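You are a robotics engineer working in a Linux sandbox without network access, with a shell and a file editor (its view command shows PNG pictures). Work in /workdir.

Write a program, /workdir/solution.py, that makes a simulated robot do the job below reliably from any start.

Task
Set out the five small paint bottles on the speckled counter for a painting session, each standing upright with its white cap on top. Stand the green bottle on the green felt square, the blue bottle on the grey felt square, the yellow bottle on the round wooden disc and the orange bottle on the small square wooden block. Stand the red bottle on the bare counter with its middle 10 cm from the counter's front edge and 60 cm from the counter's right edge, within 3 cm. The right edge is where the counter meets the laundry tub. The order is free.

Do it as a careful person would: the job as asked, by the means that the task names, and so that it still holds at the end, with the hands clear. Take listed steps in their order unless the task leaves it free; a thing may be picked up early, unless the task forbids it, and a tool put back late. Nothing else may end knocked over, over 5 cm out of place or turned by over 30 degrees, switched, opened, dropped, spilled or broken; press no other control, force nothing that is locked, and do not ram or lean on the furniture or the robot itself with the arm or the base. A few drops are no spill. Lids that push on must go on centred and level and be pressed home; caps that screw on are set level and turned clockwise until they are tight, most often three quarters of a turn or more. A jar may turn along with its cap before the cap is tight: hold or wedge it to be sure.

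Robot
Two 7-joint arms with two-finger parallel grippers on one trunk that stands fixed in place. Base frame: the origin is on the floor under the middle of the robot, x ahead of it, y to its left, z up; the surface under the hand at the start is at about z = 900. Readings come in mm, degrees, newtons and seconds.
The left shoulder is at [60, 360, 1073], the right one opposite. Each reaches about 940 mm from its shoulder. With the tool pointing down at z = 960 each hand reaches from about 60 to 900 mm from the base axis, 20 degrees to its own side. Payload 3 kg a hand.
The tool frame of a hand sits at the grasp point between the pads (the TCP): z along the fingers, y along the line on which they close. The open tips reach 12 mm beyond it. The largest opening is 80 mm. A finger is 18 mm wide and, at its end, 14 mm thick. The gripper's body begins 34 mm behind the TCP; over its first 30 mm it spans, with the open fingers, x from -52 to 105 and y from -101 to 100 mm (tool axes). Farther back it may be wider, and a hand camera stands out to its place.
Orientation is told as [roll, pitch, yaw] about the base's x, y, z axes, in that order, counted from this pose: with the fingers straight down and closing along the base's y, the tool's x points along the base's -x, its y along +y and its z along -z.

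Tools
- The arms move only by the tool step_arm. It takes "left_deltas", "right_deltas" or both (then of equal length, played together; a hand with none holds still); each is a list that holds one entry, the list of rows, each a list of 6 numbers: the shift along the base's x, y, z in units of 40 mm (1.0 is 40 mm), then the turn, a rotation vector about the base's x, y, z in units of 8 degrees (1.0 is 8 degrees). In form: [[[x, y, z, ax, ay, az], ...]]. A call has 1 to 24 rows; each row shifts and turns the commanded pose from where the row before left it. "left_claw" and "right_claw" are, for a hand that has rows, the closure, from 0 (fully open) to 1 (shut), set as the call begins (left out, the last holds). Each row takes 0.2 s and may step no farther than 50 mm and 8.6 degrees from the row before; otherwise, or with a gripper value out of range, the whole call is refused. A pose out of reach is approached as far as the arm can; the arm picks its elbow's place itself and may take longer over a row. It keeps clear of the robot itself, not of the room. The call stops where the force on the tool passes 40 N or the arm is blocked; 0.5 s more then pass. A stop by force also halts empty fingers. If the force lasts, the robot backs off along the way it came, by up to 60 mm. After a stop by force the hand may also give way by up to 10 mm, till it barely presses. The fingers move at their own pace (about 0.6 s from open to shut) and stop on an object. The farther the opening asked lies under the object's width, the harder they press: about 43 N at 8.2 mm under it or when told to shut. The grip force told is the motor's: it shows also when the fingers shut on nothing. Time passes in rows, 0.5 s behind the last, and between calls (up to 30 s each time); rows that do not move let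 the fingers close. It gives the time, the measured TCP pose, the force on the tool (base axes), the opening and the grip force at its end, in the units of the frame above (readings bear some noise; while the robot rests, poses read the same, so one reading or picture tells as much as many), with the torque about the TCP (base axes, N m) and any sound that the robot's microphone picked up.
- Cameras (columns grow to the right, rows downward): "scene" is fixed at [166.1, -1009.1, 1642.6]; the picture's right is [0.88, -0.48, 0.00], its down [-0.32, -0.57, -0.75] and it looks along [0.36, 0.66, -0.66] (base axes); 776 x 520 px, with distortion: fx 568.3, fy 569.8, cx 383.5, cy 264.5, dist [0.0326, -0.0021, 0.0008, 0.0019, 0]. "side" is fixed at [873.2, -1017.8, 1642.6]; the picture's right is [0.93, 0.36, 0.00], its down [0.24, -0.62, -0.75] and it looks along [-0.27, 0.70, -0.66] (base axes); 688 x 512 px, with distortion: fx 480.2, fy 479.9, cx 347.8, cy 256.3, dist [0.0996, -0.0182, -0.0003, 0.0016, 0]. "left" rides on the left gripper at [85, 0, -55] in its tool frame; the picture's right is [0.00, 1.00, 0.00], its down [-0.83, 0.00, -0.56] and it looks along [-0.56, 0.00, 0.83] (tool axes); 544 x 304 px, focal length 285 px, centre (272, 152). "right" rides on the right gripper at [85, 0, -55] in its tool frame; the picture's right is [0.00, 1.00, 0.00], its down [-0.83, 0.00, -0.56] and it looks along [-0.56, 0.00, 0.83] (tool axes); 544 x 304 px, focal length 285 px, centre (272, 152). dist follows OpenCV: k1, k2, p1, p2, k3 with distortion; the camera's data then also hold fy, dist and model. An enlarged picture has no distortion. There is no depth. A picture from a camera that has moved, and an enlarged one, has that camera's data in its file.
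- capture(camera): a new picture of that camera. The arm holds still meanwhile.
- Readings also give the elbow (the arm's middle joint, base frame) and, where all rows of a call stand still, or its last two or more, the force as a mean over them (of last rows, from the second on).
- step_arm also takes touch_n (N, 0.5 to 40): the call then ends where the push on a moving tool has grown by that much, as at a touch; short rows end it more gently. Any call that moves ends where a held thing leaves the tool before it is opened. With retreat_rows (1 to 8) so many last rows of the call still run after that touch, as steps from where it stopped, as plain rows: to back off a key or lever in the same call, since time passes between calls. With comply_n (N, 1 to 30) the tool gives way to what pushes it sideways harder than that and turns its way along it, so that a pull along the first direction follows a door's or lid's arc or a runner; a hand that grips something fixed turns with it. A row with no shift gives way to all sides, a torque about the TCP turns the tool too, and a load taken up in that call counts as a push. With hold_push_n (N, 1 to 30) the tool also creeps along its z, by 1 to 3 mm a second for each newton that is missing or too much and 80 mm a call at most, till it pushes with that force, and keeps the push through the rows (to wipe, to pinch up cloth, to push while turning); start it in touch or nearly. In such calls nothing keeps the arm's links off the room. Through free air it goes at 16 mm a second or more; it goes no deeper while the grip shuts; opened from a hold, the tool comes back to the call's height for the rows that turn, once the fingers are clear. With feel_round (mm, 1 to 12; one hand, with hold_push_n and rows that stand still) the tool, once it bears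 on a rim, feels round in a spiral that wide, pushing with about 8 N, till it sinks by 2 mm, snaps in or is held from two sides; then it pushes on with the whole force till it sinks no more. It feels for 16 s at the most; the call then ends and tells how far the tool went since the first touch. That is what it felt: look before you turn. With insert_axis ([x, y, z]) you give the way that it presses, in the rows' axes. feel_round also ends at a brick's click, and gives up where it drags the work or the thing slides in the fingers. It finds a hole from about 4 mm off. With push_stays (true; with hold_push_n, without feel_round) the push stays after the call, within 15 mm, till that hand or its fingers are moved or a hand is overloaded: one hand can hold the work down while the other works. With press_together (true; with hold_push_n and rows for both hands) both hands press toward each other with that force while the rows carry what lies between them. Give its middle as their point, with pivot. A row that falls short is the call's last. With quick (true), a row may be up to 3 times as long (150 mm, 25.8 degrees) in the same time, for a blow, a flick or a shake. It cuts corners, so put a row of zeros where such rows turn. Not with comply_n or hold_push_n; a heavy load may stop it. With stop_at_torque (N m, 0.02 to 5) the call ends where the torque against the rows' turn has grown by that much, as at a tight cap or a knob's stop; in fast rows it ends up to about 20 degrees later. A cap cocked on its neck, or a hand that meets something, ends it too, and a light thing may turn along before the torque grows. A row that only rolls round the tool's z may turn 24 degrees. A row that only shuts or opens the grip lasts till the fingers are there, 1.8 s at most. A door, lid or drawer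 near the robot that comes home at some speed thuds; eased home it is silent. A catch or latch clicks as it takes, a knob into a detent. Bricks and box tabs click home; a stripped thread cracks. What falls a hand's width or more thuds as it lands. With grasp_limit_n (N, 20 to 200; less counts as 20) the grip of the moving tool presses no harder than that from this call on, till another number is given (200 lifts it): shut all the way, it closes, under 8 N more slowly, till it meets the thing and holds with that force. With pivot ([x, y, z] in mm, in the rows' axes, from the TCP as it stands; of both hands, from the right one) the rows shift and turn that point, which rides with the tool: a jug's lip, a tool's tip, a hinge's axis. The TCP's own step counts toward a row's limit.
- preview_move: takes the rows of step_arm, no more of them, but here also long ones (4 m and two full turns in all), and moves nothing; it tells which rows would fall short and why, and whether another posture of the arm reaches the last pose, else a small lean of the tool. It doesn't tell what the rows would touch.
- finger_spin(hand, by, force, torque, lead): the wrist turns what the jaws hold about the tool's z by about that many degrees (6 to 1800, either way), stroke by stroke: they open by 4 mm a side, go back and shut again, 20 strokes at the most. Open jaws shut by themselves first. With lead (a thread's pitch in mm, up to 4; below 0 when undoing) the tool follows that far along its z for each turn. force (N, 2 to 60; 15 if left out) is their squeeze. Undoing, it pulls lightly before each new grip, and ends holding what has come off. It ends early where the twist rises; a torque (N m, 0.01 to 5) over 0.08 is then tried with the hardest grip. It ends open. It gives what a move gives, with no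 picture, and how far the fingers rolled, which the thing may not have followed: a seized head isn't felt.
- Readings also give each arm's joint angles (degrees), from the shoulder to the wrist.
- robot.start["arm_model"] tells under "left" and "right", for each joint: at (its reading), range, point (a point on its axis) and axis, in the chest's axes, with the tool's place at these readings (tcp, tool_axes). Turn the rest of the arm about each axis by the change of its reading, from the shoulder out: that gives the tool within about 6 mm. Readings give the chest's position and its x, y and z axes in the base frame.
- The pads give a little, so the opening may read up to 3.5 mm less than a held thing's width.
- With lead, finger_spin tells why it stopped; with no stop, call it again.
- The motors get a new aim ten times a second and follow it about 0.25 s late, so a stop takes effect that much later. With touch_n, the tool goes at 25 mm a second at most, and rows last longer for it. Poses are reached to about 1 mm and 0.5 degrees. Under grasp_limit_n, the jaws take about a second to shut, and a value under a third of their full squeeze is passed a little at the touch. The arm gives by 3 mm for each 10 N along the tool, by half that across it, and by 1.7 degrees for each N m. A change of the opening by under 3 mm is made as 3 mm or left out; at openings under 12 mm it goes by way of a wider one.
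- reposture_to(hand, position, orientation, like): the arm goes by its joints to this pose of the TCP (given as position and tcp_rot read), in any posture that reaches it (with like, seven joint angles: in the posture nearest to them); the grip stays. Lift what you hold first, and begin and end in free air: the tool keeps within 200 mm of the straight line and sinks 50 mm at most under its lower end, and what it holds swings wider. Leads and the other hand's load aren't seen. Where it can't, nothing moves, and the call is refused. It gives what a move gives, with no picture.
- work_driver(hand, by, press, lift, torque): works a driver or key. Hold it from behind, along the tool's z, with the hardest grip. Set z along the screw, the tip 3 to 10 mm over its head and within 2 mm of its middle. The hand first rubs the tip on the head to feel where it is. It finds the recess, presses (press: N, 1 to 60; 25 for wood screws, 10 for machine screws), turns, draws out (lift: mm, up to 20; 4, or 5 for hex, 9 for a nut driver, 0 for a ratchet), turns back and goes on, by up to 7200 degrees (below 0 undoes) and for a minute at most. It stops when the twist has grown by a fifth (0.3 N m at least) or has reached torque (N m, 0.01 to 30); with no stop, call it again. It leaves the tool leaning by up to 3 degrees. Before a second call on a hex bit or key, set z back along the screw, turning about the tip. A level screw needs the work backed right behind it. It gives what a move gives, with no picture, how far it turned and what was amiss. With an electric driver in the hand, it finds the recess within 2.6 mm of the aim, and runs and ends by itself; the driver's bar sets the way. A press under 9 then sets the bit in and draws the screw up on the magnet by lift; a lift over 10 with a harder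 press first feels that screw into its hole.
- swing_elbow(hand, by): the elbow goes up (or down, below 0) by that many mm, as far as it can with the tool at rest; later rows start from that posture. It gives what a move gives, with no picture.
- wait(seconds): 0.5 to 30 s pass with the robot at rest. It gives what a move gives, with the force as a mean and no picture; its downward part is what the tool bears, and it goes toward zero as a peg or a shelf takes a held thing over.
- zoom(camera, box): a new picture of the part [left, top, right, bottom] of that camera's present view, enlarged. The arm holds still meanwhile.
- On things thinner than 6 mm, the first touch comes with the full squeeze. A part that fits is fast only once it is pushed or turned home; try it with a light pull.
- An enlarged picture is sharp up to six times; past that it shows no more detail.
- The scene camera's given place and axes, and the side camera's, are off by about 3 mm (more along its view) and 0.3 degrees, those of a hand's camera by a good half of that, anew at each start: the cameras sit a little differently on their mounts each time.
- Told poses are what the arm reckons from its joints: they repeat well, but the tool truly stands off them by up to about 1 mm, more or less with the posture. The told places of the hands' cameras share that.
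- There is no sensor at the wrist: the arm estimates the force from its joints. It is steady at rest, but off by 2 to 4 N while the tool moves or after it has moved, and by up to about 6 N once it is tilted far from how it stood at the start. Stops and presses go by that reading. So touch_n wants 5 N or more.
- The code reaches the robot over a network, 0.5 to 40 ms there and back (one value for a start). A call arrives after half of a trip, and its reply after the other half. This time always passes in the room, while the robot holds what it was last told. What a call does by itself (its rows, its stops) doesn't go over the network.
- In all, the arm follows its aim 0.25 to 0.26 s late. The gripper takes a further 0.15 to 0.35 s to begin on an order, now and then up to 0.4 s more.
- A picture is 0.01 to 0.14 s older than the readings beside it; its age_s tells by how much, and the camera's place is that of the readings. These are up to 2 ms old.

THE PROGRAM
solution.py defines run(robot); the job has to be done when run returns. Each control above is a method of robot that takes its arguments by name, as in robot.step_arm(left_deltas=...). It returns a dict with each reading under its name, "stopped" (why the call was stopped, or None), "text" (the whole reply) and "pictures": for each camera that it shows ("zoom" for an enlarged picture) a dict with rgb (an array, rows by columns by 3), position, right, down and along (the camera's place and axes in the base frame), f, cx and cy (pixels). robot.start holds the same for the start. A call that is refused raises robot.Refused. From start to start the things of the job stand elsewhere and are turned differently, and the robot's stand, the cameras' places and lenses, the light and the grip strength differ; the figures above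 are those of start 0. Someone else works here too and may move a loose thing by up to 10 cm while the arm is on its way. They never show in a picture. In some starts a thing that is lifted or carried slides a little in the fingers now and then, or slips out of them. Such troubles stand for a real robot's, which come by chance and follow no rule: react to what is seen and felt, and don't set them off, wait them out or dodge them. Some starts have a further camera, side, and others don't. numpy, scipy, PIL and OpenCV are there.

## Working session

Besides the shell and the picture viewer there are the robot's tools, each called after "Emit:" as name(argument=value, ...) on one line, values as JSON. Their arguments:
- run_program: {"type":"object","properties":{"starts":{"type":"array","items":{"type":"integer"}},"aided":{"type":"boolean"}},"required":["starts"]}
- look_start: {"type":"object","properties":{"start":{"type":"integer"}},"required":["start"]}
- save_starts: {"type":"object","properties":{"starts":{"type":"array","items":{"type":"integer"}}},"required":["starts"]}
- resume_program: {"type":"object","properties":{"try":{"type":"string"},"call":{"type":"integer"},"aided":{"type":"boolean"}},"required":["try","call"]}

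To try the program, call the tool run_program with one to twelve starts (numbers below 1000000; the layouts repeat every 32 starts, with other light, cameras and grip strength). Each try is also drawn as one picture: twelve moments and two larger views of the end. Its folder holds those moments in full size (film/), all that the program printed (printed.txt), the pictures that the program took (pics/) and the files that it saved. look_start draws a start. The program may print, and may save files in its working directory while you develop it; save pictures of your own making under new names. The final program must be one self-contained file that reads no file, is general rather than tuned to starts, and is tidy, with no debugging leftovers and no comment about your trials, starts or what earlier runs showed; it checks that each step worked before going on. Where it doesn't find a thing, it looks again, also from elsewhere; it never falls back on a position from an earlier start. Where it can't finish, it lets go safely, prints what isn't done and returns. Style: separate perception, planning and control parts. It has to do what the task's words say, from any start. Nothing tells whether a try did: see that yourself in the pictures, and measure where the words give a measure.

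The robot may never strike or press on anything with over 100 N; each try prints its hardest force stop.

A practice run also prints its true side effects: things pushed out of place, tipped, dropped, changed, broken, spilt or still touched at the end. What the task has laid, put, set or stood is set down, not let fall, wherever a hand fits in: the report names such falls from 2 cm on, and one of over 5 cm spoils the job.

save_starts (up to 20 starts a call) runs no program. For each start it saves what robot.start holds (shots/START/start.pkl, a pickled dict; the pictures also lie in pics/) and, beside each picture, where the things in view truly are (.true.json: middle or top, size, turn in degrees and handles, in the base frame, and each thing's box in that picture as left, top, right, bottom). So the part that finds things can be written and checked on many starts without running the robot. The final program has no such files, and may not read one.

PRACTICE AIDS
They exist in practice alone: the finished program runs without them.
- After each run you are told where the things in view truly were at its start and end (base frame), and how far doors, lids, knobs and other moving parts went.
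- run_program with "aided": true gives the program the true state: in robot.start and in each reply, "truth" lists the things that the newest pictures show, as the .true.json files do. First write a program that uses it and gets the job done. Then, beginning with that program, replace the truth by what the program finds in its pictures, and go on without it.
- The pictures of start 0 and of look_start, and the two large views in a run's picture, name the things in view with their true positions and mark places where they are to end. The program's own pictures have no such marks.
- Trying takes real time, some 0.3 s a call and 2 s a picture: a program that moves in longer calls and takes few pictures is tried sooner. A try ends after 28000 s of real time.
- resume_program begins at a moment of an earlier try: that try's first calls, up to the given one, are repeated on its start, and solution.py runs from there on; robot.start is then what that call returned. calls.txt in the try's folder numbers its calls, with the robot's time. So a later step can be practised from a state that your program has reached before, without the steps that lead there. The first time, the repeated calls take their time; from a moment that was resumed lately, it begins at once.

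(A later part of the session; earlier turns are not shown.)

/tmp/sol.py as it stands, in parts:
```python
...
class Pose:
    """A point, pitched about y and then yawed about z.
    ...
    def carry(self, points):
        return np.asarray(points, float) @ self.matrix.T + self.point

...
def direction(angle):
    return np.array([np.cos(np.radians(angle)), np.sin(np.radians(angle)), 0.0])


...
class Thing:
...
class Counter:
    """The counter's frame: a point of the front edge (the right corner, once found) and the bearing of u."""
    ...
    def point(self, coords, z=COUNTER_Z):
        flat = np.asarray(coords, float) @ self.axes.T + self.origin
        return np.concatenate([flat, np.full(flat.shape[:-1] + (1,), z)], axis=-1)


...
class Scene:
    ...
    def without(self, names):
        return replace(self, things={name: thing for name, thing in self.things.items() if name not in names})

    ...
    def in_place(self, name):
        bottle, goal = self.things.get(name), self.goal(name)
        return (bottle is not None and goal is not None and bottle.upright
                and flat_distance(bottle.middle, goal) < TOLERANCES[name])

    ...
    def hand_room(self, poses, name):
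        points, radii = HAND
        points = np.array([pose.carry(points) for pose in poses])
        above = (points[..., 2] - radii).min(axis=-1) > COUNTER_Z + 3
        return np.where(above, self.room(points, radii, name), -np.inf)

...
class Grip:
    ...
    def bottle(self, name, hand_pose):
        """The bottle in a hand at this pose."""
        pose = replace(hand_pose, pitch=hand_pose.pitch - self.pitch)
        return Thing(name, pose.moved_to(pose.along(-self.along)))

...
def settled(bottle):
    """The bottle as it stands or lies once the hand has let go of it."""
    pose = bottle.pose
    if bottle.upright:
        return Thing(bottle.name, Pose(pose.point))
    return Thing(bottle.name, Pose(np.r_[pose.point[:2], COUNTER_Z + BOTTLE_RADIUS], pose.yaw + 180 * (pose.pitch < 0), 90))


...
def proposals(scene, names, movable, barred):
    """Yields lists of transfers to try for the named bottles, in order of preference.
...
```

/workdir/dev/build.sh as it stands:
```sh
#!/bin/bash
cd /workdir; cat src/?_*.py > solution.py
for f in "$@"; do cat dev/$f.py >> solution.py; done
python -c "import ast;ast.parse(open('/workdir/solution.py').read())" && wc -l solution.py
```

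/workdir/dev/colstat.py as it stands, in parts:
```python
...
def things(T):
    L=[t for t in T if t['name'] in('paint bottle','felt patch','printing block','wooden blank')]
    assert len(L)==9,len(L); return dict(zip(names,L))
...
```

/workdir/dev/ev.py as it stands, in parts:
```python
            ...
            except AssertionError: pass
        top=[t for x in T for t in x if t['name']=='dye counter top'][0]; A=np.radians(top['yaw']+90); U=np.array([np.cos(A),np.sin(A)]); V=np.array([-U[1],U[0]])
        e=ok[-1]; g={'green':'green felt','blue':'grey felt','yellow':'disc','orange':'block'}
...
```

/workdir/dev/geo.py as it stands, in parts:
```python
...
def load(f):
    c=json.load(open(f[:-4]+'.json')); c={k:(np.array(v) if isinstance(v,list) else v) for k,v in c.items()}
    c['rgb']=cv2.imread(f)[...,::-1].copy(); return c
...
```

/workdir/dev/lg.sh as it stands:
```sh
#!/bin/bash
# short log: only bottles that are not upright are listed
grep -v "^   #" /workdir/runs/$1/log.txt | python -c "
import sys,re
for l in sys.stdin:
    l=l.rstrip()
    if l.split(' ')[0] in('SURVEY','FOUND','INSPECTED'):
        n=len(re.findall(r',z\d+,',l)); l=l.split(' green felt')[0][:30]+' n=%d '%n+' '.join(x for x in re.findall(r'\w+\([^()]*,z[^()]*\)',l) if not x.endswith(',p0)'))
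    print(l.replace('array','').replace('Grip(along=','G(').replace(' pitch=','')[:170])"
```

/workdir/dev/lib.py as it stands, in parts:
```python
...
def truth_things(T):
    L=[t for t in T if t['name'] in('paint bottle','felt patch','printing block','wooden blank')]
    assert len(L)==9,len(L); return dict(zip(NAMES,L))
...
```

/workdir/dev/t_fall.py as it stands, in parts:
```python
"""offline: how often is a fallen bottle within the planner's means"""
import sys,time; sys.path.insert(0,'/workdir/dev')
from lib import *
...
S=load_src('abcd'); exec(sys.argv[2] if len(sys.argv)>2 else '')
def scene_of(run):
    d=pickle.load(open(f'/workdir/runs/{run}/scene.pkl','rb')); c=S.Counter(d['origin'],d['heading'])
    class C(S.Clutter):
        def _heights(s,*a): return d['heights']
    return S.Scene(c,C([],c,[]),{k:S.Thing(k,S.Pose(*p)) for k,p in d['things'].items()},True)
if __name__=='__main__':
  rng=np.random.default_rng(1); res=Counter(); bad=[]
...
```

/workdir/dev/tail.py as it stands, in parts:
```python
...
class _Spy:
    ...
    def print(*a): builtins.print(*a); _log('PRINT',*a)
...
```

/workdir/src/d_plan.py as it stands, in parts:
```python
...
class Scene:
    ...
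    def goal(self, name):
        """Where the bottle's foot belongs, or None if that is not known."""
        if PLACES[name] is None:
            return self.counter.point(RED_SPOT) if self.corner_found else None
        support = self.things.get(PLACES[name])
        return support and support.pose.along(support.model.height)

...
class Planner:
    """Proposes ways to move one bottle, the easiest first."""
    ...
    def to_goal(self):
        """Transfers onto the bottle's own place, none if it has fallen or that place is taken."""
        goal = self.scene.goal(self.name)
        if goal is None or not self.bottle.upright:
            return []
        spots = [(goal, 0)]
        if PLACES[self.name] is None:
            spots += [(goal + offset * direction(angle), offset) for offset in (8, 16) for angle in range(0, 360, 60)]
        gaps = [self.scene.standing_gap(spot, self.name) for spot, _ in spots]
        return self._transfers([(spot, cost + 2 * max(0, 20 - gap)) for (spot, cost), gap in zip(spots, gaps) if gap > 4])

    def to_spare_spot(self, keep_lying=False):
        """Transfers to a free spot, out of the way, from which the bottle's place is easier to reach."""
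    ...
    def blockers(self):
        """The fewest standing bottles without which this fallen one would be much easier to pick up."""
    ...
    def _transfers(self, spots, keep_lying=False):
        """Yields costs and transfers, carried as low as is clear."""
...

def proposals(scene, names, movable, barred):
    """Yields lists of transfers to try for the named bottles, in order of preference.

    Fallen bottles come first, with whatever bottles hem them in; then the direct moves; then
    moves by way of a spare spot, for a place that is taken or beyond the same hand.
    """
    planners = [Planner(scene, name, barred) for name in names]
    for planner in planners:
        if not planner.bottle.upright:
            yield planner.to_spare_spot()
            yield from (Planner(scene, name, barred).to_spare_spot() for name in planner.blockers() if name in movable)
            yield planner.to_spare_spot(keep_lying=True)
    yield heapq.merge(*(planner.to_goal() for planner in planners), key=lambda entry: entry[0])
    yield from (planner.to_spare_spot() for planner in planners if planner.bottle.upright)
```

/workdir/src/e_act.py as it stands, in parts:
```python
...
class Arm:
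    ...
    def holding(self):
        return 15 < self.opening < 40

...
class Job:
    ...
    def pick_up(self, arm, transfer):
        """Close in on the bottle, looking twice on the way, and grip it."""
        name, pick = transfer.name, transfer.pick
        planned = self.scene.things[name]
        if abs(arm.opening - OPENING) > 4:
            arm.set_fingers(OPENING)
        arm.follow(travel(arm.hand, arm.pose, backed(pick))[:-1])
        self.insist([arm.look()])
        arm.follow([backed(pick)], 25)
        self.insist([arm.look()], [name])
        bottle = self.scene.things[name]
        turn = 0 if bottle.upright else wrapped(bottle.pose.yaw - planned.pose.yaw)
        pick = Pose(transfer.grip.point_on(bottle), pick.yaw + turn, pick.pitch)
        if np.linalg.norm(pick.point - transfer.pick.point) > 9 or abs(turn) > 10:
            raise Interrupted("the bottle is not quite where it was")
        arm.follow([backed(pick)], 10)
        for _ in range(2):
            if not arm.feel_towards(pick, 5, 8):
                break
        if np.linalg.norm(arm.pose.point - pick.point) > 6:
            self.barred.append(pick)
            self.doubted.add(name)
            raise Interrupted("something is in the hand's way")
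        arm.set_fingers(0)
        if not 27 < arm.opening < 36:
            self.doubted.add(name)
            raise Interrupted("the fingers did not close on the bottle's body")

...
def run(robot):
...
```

```bash
cd /workdir && python - <<'E'
p='src/e_act.py'; s=open(p).read()
s=s.replace("return 15 < self.opening < 40","return 15 < self.opening < 50")
s=s.replace("if not 27 < arm.opening < 36:","if not 27 < arm.opening < (36 if bottle.upright else 48):")
open(p,'w').write(s)
E
ls shots | wc -l; ls shots/17 shots/17/pics; cat > dev/t_order.py <<'E'
"""offline: greedy order on all layouts, with the true places"""
import sys,json; sys.path.insert(0,'/workdir/dev')
sys.argv=sys.argv[:1]
from t_fall import *
base=scene_of('009_start1')
def layout(k):
    T=None
    for f in glob.glob(f'/workdir/shots/{k}/pics/*scene*.true.json'):
        T=json.load(open(f)); T=T['things'] if isinstance(T,dict) else T
    top=[x for x in T if x['name']=='dye counter top'][0]; A=top['yaw']+90; U=S.direction(A)[:2]; V=S.direction(A+90)[:2]
    c=S.Counter(np.array(top['top'][:2])-120*U-620*V,A); sc=base.without([]); import copy
    sc.counter=c; sc.clutter=copy.copy(base.clutter); sc.clutter.counter=c
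    sc.things={n:S.Thing(n,S.Pose(np.r_[t['centre'][:2],900.],t['yaw']*(n not in S.PLACES))) for n,t in truth_things(T).items()}
    return sc
def play(sc):
    out=[]
    for _ in range(9):
        names=[n for n in S.PLACES if not sc.in_place(n)]
        if not names: break
        tr=next((e[1] for src in S.proposals(sc,names,list(S.PLACES),[]) for e in src),None)
        if not tr: out.append('STUCK'); break
        r=sc.hand_room([tr.pick,tr.place],tr.name); out.append('%s%s%d,%d%s%s'%(tr.name[0],tr.hand[0].upper(),*np.minimum(r,99),'p%d'%tr.pick.pitch if tr.pick.pitch else '','^%d'%(tr.carry[0].point[2]-tr.place.point[2]) if tr.carry[0].point[2]-tr.place.point[2]>46 else ''))
        sc.things[tr.name]=S.settled(tr.grip.bottle(tr.name,tr.place))
    return out
if __name__=='__main__':
  for k in range(32):
    try: sc=layout(k)
    except Exception as e: print(k,'no truth',repr(e)[:40]); continue
    print(k,' '.join(play(sc)))
E
python dev/t_order.py
```

```text
32
shots/17:
pics
start.pkl

shots/17/pics:
000_left.json
000_left.png
000_left.true.json
000_right.json
000_right.png
000_right.true.json
000_scene.json
000_scene.png
000_scene.true.json
000_side.json
000_side.png
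000_side.true.json
0 gL98,22 yR19,27 bL19,45 rR84,15 oR6,99
1 gL98,24 bL36,30 yR45,22 rR56,18 oR14,99
2 gL65,24 yR29,33 bL25,24 rR58,17 oR15,25
3 yR31,22 bL31,26 gL24,33 rL91,17 oR14,99
4 bR33,36 gR25,22 oR17,22 yR29,26p-15 rR53,25
5 gL57,24 oR25,44 yR51,25 bL34,10 rR99,22p-15
6 gL62,24 rL50,26 yR35,22 bL36,21 oR11,29p-15
7 gL83,23 bL22,22 yR24,28 oR22,36 rR73,30
8 gL68,24 bL29,22 rR52,17 oR12,99 yR21,8
9 gL96,23 yR32,35 bL32,24 rR59,18 oR12,99
10 bL31,24 rR89,17 oR14,42 yR25,26 gL45,5
11 yR41,24 bL30,25 oR22,54 rR28,39 gL43,9
12 bL31,27 yR16,21 oR23,22 rL59,39 gL17,14
13 oR20,99 yR56,23 rR26,22 bL36,22 gL46,14
14 bR30,24 gR56,26 oR16,92 rR57,20 yR36,19p-15
15 bL33,22 rR99,24 gL24,14 yR31,19p-15 oR16,99p-15
16 gL81,22 yR35,23 oR19,46 rR27,39 bL27,34
17 yR38,33 rR85,31 gL95,17 bL32,18 oR14,78p-15
18 yR85,29 gL81,25 bL32,22 rR86,44 oL11,53p-15
19 bL37,24 yR99,31 rR53,50 gL45,30 oR12,22
20 yR24,54 bL32,28 gL18,31 rR58,18 oR15,99
21 gL62,24 oR20,93 yR61,21 rR38,45 bL32,12
22 bR37,24 gR38,30 oR15,27 rR99,25 yR39,36p-15
23 bL34,55 yR59,23 rR63,17 gL49,14 oL19,30
24 gL55,24 oR20,72 yR81,21 rR19,47 bL25,19p-15
25 bL30,22 yR24,29 gL38,15 rR99,22 oR21,81p-15
26 gL83,27 yR32,23 rR84,18 bL19,37 oR11,99
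27 bL39,44 yR47,26 rR66,17 gL33,14 oR15,67
28 bL32,24 gL39,24 rL33,32 yR25,22 oR6,22
29 gL58,24 yR23,23 oR18,69 bL39,19p-15 rR45,14
30 yR31,31 rR99,24 bL30,21 gL51,27 oR8,89
31 bL41,22 yR24,21 gL28,24 rL99,45 oR12,56p-15
```

```bash
cd /workdir && python - <<'E'
p='src/d_plan.py'; s=open(p).read()
old=s[s.index('def proposals('):]
new='''def direct_moves(planner, planners):
    """A bottle's transfers onto its place, each costed together with the moves that would then remain."""
    rest = None
    for cost, transfer in planner.to_goal():
        if rest is None:
            placed = Thing(planner.name, Pose(planner.scene.goal(planner.name)))
            after = replace(planner.scene, things={**planner.scene.things, planner.name: placed})
            rest = sum(next(Planner(after, other.name, other.barred).to_goal(), (200,))[0]
                       for other in planners if other is not planner)
        yield cost + rest, transfer


def proposals(scene, names, movable, barred):
    """Yields series of costs and transfers to try for the named bottles, in order of preference.

    Fallen bottles come first, with whatever bottles hem them in; then the direct moves; then
    moves by way of a spare spot, for a place that is taken or beyond the same hand.
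    """
    planners = [Planner(scene, name, barred) for name in names]
    for planner in planners:
        if not planner.bottle.upright:
            yield planner.to_spare_spot()
            yield from (Planner(scene, name, barred).to_spare_spot() for name in planner.blockers() if name in movable)
            yield planner.to_spare_spot(keep_lying=True)
    yield heapq.merge(*(direct_moves(planner, planners) for planner in planners), key=lambda entry: entry[0])
    yield from (planner.to_spare_spot() for planner in planners if planner.bottle.upright)


'''
s=s.replace(old,new)
s=s.replace('''        if goal is None or not self.bottle.upright:
            return []''','''        if goal is None or not self.bottle.upright:
            return''')
s=s.replace("        return self._transfers([(spot, cost + 2 *","        yield from self._transfers([(spot, cost + 2 *")
open(p,'w').write(s)
E
time python dev/t_order.py | paste - - | column -t -s$'\t'
```

```text
bash: column: command not found

real	5m40.644s
user	5m37.463s
sys	0m0.352s
```

```bash
cd /workdir && cat > dev/prof.py <<'E'
import sys; sys.path.insert(0,'/workdir/dev')
from t_order import *
import cProfile,pstats
cProfile.run("for k in (5,8,10,11): print(k,' '.join(play(layout(k))))",'/tmp/prof')
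pstats.Stats('/tmp/prof').sort_stats('cumtime').print_stats(16)
E
python dev/prof.py | grep -v "^$" | cut -c1-130 | head -26
```

```text
5 yR25,25 gL57,24 bL34,10 oR25,44 rR99,22p-15
8 oR12,97 yR55,8 gL68,24 bL29,22 rR22,22
10 oR16,42 yR35,26 rR47,47 gL90,8 bL31,24
11 oR21,49 yR76,24 gL61,9 bL30,25 rR28,39
Sat Jan  2 08:05:39 2027    /tmp/prof
         35207406 function calls (34729493 primitive calls) in 61.577 seconds
   Ordered by: cumulative time
   List reduced from 355 to 16 due to restriction <16>
   ncalls  tottime  percall  cumtime  percall filename:lineno(function)
        1    0.000    0.000   63.023   63.023 {built-in method builtins.exec}
        1    0.000    0.000   63.023   63.023 <string>:1(<module>)
        4    0.002    0.000   63.019   15.755 /workdir/dev/t_order.py:15(play)
      120    0.060    0.000   62.995    0.525 sol:969(direct_moves)
477868/21    0.074    0.000   62.937    2.997 {built-in method builtins.next}
       40    0.000    0.000   62.937    1.573 /workdir/dev/t_order.py:20(<genexpr>)
      440    0.006    0.000   62.810    0.143 sol:850(to_goal)
      440    1.299    0.003   62.268    0.142 sol:929(_transfers)
     1612    0.833    0.001   48.253    0.030 sol:893(_costs)
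       60    0.001    0.000   44.307    0.738 {built-in method builtins.sum}
      220    0.122    0.001   44.306    0.201 sol:976(<genexpr>)
     1172    0.855    0.001   41.035    0.035 sol:917(_places)
     1818    0.400    0.000   30.414    0.017 sol:732(hand_room)
     2411    0.946    0.000   23.078    0.010 sol:720(room)
    59575   14.666    0.000   15.368    0.000 sol:320(distance)
```

```bash
cd /workdir && python - <<'E'
p='src/d_plan.py'; s=open(p).read()
s=s[:s.index('def direct_moves(')]+s[s.index('def proposals('):]
s=s.replace("direct_moves(planner, planners) for planner in planners","planner.to_goal() for planner in planners")
open(p,'w').write(s)
E
sed -i 's/_wrap(Job,.choose.,after=lambda j,r,t:_log(.CHOSE cpu %.1f.%t,r and (r.name,r.hand,r.grip,/_wrap(Job,"choose",after=lambda j,r,t:_log("CHOSE cpu %.1f"%t,r and (r.name,r.hand,"G%.0f,%.0f"%(r.grip.along,r.grip.pitch),/' dev/tail.py; dev/build.sh tail sc_topple
```

```text
1453 solution.py
```

Emit:
run_program(starts=[10,22,11,12,13], aided=true)

```text
start 10: the program ran to its end; ended at 572 s after 427 calls; force stops 0; side effects: none; picture: runs/012_start10/film.png
truly, at the start (base frame, mm): paint bottle middle [550.0, 222.0, 949.0], turned -49.0 degrees; felt patch middle [649.0, 347.0, 903.0], turned 175.0 degrees; paint bottle middle [661.0, 221.0, 949.0], turned -155.0 degrees; felt patch middle [540.0, 319.0, 903.0], turned -16.0 degrees; paint bottle middle [562.0, -214.0, 949.0], turned -93.0 degrees; wooden blank middle [581.0, -305.0, 904.0], turned -91.0 degrees; paint bottle middle [620.0, -190.0, 949.0], turned 0.0 degrees; printing block middle [668.0, -33.0, 912.0], turned 85.0 degrees; paint bottle middle [597.0, 64.0, 949.0], turned -117.0 degrees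; dye counter top top [600.0, -110.0, 900.0], turned -90.0 degrees; batik wax pot dial middle [752.0, 290.0, 932.0], turned to 0.0 degrees (shut 0.0, open 140.0); magnifier light middle [562.0, 456.0, 969.0], turned -90.0 degrees; spare battery middle [680.0, 440.0, 925.0], turned 0.0 degrees; magnifier light switch middle [562.0, 462.0, 920.0], turned to -10.0 degrees (shut -10.0, open 10.0); hot plate dial middle [657.0, -320.0, 939.0], turned to 0.0 degrees (shut 0.0, open 160.0); flat battery middle [680.0, 480.0, 925.0], turned 0.0 degrees
truly, at the end (base frame, mm): paint bottle middle [614.0, 172.0, 949.0], turned -41.0 degrees; felt patch middle [649.0, 347.0, 903.0], turned 175.0 degrees; paint bottle middle [541.0, 320.0, 955.0], turned -61.0 degrees; felt patch middle [540.0, 319.0, 903.0], turned -16.0 degrees; paint bottle middle [580.0, -305.0, 957.0], turned -153.0 degrees; wooden blank middle [581.0, -305.0, 904.0], turned -91.0 degrees; paint bottle middle [671.0, -35.0, 973.0], turned 3.0 degrees; printing block middle [668.0, -33.0, 912.0], turned 85.0 degrees; paint bottle middle [584.0, -132.0, 949.0], turned -137.0 degrees; dye counter top top [600.0, -110.0, 900.0], turned -90.0 degrees; magnifier light middle [562.0, 456.0, 969.0], turned -90.0 degrees; magnifier light switch middle [562.0, 462.0, 920.0], turned to -10.0 degrees (shut -10.0, open 10.0); spare battery middle [680.0, 440.0, 925.0], turned 0.0 degrees; flat battery middle [680.0, 480.0, 925.0], turned 0.0 degrees; batik wax pot dial middle [752.0, 290.0, 932.0], turned to 0.0 degrees (shut 0.0, open 140.0); batik wax pot middle [835.0, 290.0, 955.0], turned -90.0 degrees
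truly, parts that move: batik wax pot dial turns from 0 (shut) to 140 (open) degrees: 0 at the start, 0 to 0 on the way, 0 at the end; magnifier light switch turns from -10 (shut) to 10 (open) degrees: -10 at the start, -10 to -10 on the way, -10 at the end; hot plate dial turns from 0 (shut) to 160 (open) degrees: 0 at the start, 0 to 0 on the way, 0 at the end; ultrasonic cleaner start key slides from 0 (shut) to 3 (open) mm: -0 at the start, -0 to -0 on the way, -0 at the end; ultrasonic cleaner lid turns from 0 (shut) to 95 (open) degrees: -0 at the start, -0 to -0 on the way, -0 at the end; wool wash bottle pump slides from 0 (shut) to 16 (open) mm: -0 at the start, -0 to -0 on the way, -0 at the end; kettle switch turns from 0 (shut) to 14 (open) degrees: 0 at the start, 0 to 0 on the way, 0 at the end; kettle lid turns from 0 (shut) to 82 (open) degrees: -0 at the start, -0 to -0 on the way, -0 at the end
Interrupted: staged drop
Interrupted: staged drop
Interrupted: the bottle is not quite where it was
Interrupted: stopped in row 5 (left hand): the held thing left the tool; the commanded pose is now the measured one
Interrupted: stopped in row 4 (left hand): the held thing left the tool; the commanded pose is now the measured one
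Interrupted: stopped in row 18 (left hand): the held thing left the tool; the commanded pose is now the measured one
Interrupted: stopped in row 5 (left hand): the held thing left the tool; the commanded pose is now the measured one
Interrupted: stopped in row 5 (left hand): the held thing left the tool; the commanded pose is now the measured one
Not done: the green bottle is not known to stand on its place.
calls 427 shots 96 clock 571.7 cpu 65

start 22: the program ran to its end; ended at 372 s after 276 calls; force stops 0; side effects: none; picture: runs/012_start22/film.png
truly, at the start (base frame, mm): paint bottle middle [472.0, -258.0, 949.0], turned 172.0 degrees; felt patch middle [665.0, -268.0, 903.0], turned 93.0 degrees; paint bottle middle [588.0, -334.0, 949.0], turned 130.0 degrees; felt patch middle [580.0, -198.0, 903.0], turned -45.0 degrees; paint bottle middle [198.0, -551.0, 949.0], turned -45.0 degrees; wooden blank middle [155.0, -648.0, 904.0], turned 102.0 degrees; paint bottle middle [269.0, -608.0, 949.0], turned -45.0 degrees; printing block middle [533.0, -452.0, 912.0], turned -123.0 degrees; paint bottle middle [419.0, -381.0, 949.0], turned 144.0 degrees; dye counter top top [311.0, -537.0, 900.0], turned -135.0 degrees; ultrasonic cleaner start key middle [505.0, -561.0, 942.0], slid to -0.0 (shut 0.0, open 3.0); ultrasonic cleaner lid middle [601.0, -586.0, 999.0], turned to -0.0 degrees (shut 0.0, open 95.0); magnifier light switch middle [688.0, -105.0, 920.0], turned to -10.0 degrees (shut -10.0, open 10.0); magnifier light middle [685.0, -111.0, 969.0], turned -135.0 degrees; ultrasonic cleaner middle [592.0, -578.0, 948.0], turned -135.0 degrees; dye pot middle [347.0, -799.0, 1035.0], turned -135.0 degrees
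truly, at the end (base frame, mm): paint bottle middle [667.0, -266.0, 955.0], turned -169.0 degrees; felt patch middle [665.0, -268.0, 903.0], turned 93.0 degrees; paint bottle middle [579.0, -200.0, 955.0], turned 129.0 degrees; felt patch middle [580.0, -198.0, 903.0], turned -45.0 degrees; paint bottle middle [156.0, -649.0, 957.0], turned 155.0 degrees; wooden blank middle [155.0, -648.0, 904.0], turned 102.0 degrees; paint bottle middle [531.0, -452.0, 973.0], turned 154.0 degrees; printing block middle [533.0, -452.0, 912.0], turned -123.0 degrees; paint bottle middle [286.0, -541.0, 949.0], turned 173.0 degrees; dye counter top top [311.0, -537.0, 900.0], turned -135.0 degrees; magnifier light middle [685.0, -111.0, 969.0], turned -135.0 degrees; magnifier light switch middle [688.0, -105.0, 920.0], turned to -10.0 degrees (shut -10.0, open 10.0); spare battery middle [757.0, -205.0, 925.0], turned -45.0 degrees; batik wax pot dial middle [702.0, -362.0, 932.0], turned to 0.0 degrees (shut 0.0, open 140.0); flat battery middle [785.0, -176.0, 925.0], turned -45.0 degrees; batik wax pot middle [760.0, -420.0, 955.0], turned -135.0 degrees
truly, parts that move: ultrasonic cleaner start key slides from 0 (shut) to 3 (open) mm: -0 at the start, -0 to -0 on the way, -0 at the end; ultrasonic cleaner lid turns from 0 (shut) to 95 (open) degrees: -0 at the start, -0 to -0 on the way, -0 at the end; magnifier light switch turns from -10 (shut) to 10 (open) degrees: -10 at the start, -10 to -10 on the way, -10 at the end; batik wax pot dial turns from 0 (shut) to 140 (open) degrees: 0 at the start, 0 to 0 on the way, 0 at the end; label printer print key slides from 0 (shut) to 3 (open) mm: -0 at the start, -0 to -0 on the way, -0 at the end; hot plate dial turns from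 0 (shut) to 160 (open) degrees: 0 at the start, 0 to 0 on the way, 0 at the end; wool wash bottle pump slides from 0 (shut) to 16 (open) mm: -0 at the start, -0 to -0 on the way, -0 at the end; kettle switch turns from 0 (shut) to 14 (open) degrees: 0 at the start, 0 to 0 on the way, 0 at the end
Interrupted: staged drop
Interrupted: staged drop
Interrupted: the bottle is not quite where it was
All five bottles stand on their places.
calls 276 shots 66 clock 371.8 cpu 37

start 11: the program ran to its end; ended at 369 s after 283 calls; force stops 0; side effects: none; picture: runs/012_start11/film.png
truly, at the start (base frame, mm): paint bottle middle [587.0, 235.0, 949.0], turned 156.0 degrees; felt patch middle [697.0, 346.0, 903.0], turned -94.0 degrees; paint bottle middle [715.0, 217.0, 949.0], turned 123.0 degrees; felt patch middle [576.0, 332.0, 903.0], turned -9.0 degrees; paint bottle middle [571.0, -173.0, 949.0], turned 38.0 degrees; wooden blank middle [621.0, -312.0, 904.0], turned -124.0 degrees; paint bottle middle [664.0, -160.0, 949.0], turned -107.0 degrees; printing block middle [718.0, 62.0, 912.0], turned -109.0 degrees; paint bottle middle [630.0, 56.0, 949.0], turned -114.0 degrees; dye counter top top [650.0, -110.0, 900.0], turned -90.0 degrees; hot plate dial middle [707.0, -320.0, 939.0], turned to 0.0 degrees (shut 0.0, open 160.0); dye pot middle [860.0, -270.0, 1035.0], turned -90.0 degrees; magnifier light middle [612.0, 456.0, 969.0], turned -90.0 degrees; ultrasonic cleaner start key middle [804.0, 10.0, 942.0], slid to -0.0 (shut 0.0, open 3.0); magnifier light switch middle [612.0, 462.0, 920.0], turned to -10.0 degrees (shut -10.0, open 10.0); spare battery middle [730.0, 440.0, 925.0], turned 0.0 degrees
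truly, at the end (base frame, mm): paint bottle middle [697.0, 349.0, 955.0], turned -171.0 degrees; felt patch middle [698.0, 347.0, 903.0], turned -94.0 degrees; paint bottle middle [576.0, 333.0, 955.0], turned 36.0 degrees; felt patch middle [576.0, 332.0, 903.0], turned -9.0 degrees; paint bottle middle [622.0, -314.0, 957.0], turned 20.0 degrees; wooden blank middle [621.0, -312.0, 904.0], turned -124.0 degrees; paint bottle middle [721.0, 62.0, 973.0], turned -105.0 degrees; printing block middle [718.0, 62.0, 912.0], turned -109.0 degrees; paint bottle middle [631.0, -127.0, 949.0], turned -114.0 degrees; dye counter top top [650.0, -110.0, 900.0], turned -90.0 degrees; magnifier light middle [612.0, 456.0, 969.0], turned -90.0 degrees; magnifier light switch middle [612.0, 462.0, 920.0], turned to -10.0 degrees (shut -10.0, open 10.0); spare battery middle [730.0, 440.0, 925.0], turned 0.0 degrees; flat battery middle [730.0, 480.0, 925.0], turned 0.0 degrees; batik wax pot dial middle [802.0, 290.0, 932.0], turned to 0.0 degrees (shut 0.0, open 140.0); batik wax pot middle [885.0, 290.0, 955.0], turned -90.0 degrees
truly, parts that move: hot plate dial turns from 0 (shut) to 160 (open) degrees: 0 at the start, 0 to 0 on the way, 0 at the end; ultrasonic cleaner start key slides from 0 (shut) to 3 (open) mm: -0 at the start, -0 to -0 on the way, -0 at the end; magnifier light switch turns from -10 (shut) to 10 (open) degrees: -10 at the start, -10 to -10 on the way, -10 at the end; ultrasonic cleaner lid turns from 0 (shut) to 95 (open) degrees: -0 at the start, -0 to -0 on the way, -0 at the end; wool wash bottle pump slides from 0 (shut) to 16 (open) mm: -0 at the start, -0 to -0 on the way, -0 at the end; kettle switch turns from 0 (shut) to 14 (open) degrees: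 0 at the start, 0 to 0 on the way, 0 at the end; batik wax pot dial turns from 0 (shut) to 140 (open) degrees: 0 at the start, 0 to 0 on the way, 0 at the end; dye tools drawer slides from 0 (shut) to 328 (open) mm: 0 at the start, 0 to 0 on the way, 0 at the end
Interrupted: stopped in row 5 (right hand): the held thing left the tool; the commanded pose is now the measured one
Interrupted: staged drop
Interrupted: stopped in row 5 (left hand): the held thing left the tool; the commanded pose is now the measured one
All five bottles stand on their places.
calls 283 shots 68 clock 369.2 cpu 41

start 12: the program ran to its end; ended at 751 s after 548 calls; force stops 0; side effects: paint tipped; picture: runs/012_start12/film.png
truly, at the start (base frame, mm): paint bottle middle [530.0, 270.0, 949.0], turned 0.0 degrees; felt patch middle [681.0, 414.0, 903.0], turned 78.0 degrees; paint bottle middle [670.0, 280.0, 949.0], turned 0.0 degrees; felt patch middle [539.0, 349.0, 903.0], turned 80.0 degrees; paint bottle middle [544.0, -120.0, 949.0], turned -98.0 degrees; wooden blank middle [524.0, -275.0, 904.0], turned 178.0 degrees; paint bottle middle [613.0, -132.0, 949.0], turned 79.0 degrees; printing block middle [673.0, -24.0, 912.0], turned 143.0 degrees; paint bottle middle [563.0, 154.0, 949.0], turned 170.0 degrees; dye counter top top [600.0, -60.0, 900.0], turned -90.0 degrees; dye pot middle [810.0, -220.0, 1035.0], turned -90.0 degrees; hot plate dial middle [657.0, -270.0, 939.0], turned to 0.0 degrees (shut 0.0, open 160.0); batik wax pot dial middle [752.0, 340.0, 932.0], turned to 0.0 degrees (shut 0.0, open 140.0); magnifier light middle [562.0, 506.0, 969.0], turned -90.0 degrees; dye jug middle [570.0, -420.0, 972.0], turned -90.0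 degrees; spare battery middle [680.0, 490.0, 925.0], turned 0.0 degrees
truly, at the end (base frame, mm): paint bottle middle [683.0, 414.0, 955.0], turned 60.0 degrees; felt patch middle [681.0, 414.0, 903.0], turned 78.0 degrees; paint bottle middle [540.0, 348.0, 955.0], turned -173.0 degrees; felt patch middle [539.0, 349.0, 903.0], turned 80.0 degrees; paint bottle middle [526.0, -277.0, 957.0], turned 145.0 degrees; wooden blank middle [525.0, -275.0, 904.0], turned 179.0 degrees; paint bottle middle [630.0, -81.0, 926.0], turned -27.0 degrees; printing block middle [673.0, -24.0, 912.0], turned 143.0 degrees; paint bottle middle [572.0, -64.0, 949.0], turned 178.0 degrees; dye counter top top [600.0, -60.0, 900.0], turned -90.0 degrees; magnifier light middle [562.0, 506.0, 969.0], turned -90.0 degrees; magnifier light switch middle [562.0, 512.0, 920.0], turned to -10.0 degrees (shut -10.0, open 10.0); spare battery middle [680.0, 490.0, 925.0], turned 0.0 degrees; flat battery middle [680.0, 530.0, 925.0], turned 0.0 degrees; batik wax pot dial middle [752.0, 340.0, 932.0], turned to 0.0 degrees (shut 0.0, open 140.0); brass cleaner jug middle [620.0, 710.0, 972.0], turned -90.0 degrees
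truly, parts that move: hot plate dial turns from 0 (shut) to 160 (open) degrees: 0 at the start, 0 to 0 on the way, 0 at the end; batik wax pot dial turns from 0 (shut) to 140 (open) degrees: 0 at the start, 0 to 0 on the way, 0 at the end; ultrasonic cleaner start key slides from 0 (shut) to 3 (open) mm: -0 at the start, -0 to -0 on the way, -0 at the end; magnifier light switch turns from -10 (shut) to 10 (open) degrees: -10 at the start, -10 to -10 on the way, -10 at the end; wool wash bottle pump slides from 0 (shut) to 16 (open) mm: -0 at the start, -0 to -0 on the way, -0 at the end; kettle switch turns from 0 (shut) to 14 (open) degrees: 0 at the start, 0 to 0 on the way, 0 at the end; kettle lid turns from 0 (shut) to 82 (open) degrees: -0 at the start, -0 to -0 on the way, -0 at the end; ultrasonic cleaner lid turns from 0 (shut) to 95 (open) degrees: -0 at the start, -0 to -0 on the way, -0 at the end
Interrupted: staged drop
Interrupted: stopped in row 16 (left hand): the held thing left the tool; the commanded pose is now the measured one
Interrupted: stopped in row 8 (left hand): the held thing left the tool; the commanded pose is now the measured one
Interrupted: staged drop
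Interrupted: the bottle is not quite where it was
Interrupted: not where expected: orange
Interrupted: the bottle is not quite where it was
Interrupted: the bottle is not quite where it was
Interrupted: the bottle is not quite where it was
Interrupted: the bottle is not quite where it was
Interrupted: the bottle is not quite where it was
Interrupted: the bottle is not quite where it was
Interrupted: the bottle is not quite where it was
Interrupted: the bottle is not quite where it was
Interrupted: not where expected: orange
Interrupted: stopped in row 6 (left hand): the held thing left the tool; the commanded pose is now the measured one
Not done: the orange bottle is not known to stand on its place.
calls 548 shots 122 clock 751.0 cpu 75

start 13: the program ran to its end; ended at 408 s after 290 calls; force stops 0; side effects: none; picture: runs/012_start13/film.png
truly, at the start (base frame, mm): paint bottle middle [556.0, 240.0, 949.0], turned -92.0 degrees; felt patch middle [693.0, 369.0, 903.0], turned -91.0 degrees; paint bottle middle [663.0, 232.0, 949.0], turned 172.0 degrees; felt patch middle [539.0, 331.0, 903.0], turned -160.0 degrees; paint bottle middle [539.0, -189.0, 949.0], turned -38.0 degrees; wooden blank middle [566.0, -313.0, 904.0], turned 46.0 degrees; paint bottle middle [619.0, -215.0, 949.0], turned 23.0 degrees; printing block middle [500.0, 75.0, 912.0], turned 93.0 degrees; paint bottle middle [587.0, 91.0, 949.0], turned 163.0 degrees; dye counter top top [600.0, -110.0, 900.0], turned -90.0 degrees; dye pot middle [810.0, -270.0, 1035.0], turned -90.0 degrees; hot plate dial middle [657.0, -320.0, 939.0], turned to 0.0 degrees (shut 0.0, open 160.0); magnifier light middle [562.0, 456.0, 969.0], turned -90.0 degrees; magnifier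 light switch middle [562.0, 462.0, 920.0], turned to -10.0 degrees (shut -10.0, open 10.0); spare battery middle [680.0, 440.0, 925.0], turned 0.0 degrees; dye jug middle [570.0, -470.0, 972.0], turned -90.0 degrees
truly, at the end (base frame, mm): paint bottle middle [695.0, 369.0, 955.0], turned -13.0 degrees; felt patch middle [693.0, 369.0, 903.0], turned -91.0 degrees; paint bottle middle [540.0, 335.0, 955.0], turned -168.0 degrees; felt patch middle [539.0, 331.0, 903.0], turned -160.0 degrees; paint bottle middle [569.0, -314.0, 957.0], turned 8.0 degrees; wooden blank middle [566.0, -314.0, 904.0], turned 46.0 degrees; paint bottle middle [504.0, 76.0, 973.0], turned 23.0 degrees; printing block middle [500.0, 75.0, 912.0], turned 93.0 degrees; paint bottle middle [583.0, -130.0, 949.0], turned 154.0 degrees; dye counter top top [600.0, -110.0, 900.0], turned -90.0 degrees; magnifier light middle [562.0, 456.0, 969.0], turned -90.0 degrees; magnifier light switch middle [562.0, 462.0, 920.0], turned to -10.0 degrees (shut -10.0, open 10.0); spare battery middle [680.0, 440.0, 925.0], turned 0.0 degrees; flat battery middle [680.0, 480.0, 925.0], turned 0.0 degrees; batik wax pot dial middle [752.0, 290.0, 932.0], turned to 0.0 degrees (shut 0.0, open 140.0); brass cleaner jug middle [620.0, 660.0, 972.0], turned -90.0 degrees
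truly, parts that move: hot plate dial turns from 0 (shut) to 160 (open) degrees: 0 at the start, 0 to 0 on the way, 0 at the end; magnifier light switch turns from -10 (shut) to 10 (open) degrees: -10 at the start, -10 to -10 on the way, -10 at the end; batik wax pot dial turns from 0 (shut) to 140 (open) degrees: 0 at the start, 0 to 0 on the way, 0 at the end; ultrasonic cleaner start key slides from 0 (shut) to 3 (open) mm: -0 at the start, -0 to -0 on the way, -0 at the end; ultrasonic cleaner lid turns from 0 (shut) to 95 (open) degrees: -0 at the start, -0 to -0 on the way, -0 at the end; wool wash bottle pump slides from 0 (shut) to 16 (open) mm: -0 at the start, -0 to -0 on the way, -0 at the end; kettle switch turns from 0 (shut) to 14 (open) degrees: 0 at the start, 0 to 0 on the way, 0 at the end; kettle lid turns from 0 (shut) to 82 (open) degrees: -0 at the start, -0 to -0 on the way, -0 at the end
Interrupted: staged drop
Interrupted: staged drop
All five bottles stand on their places.
calls 290 shots 70 clock 407.6 cpu 41
```

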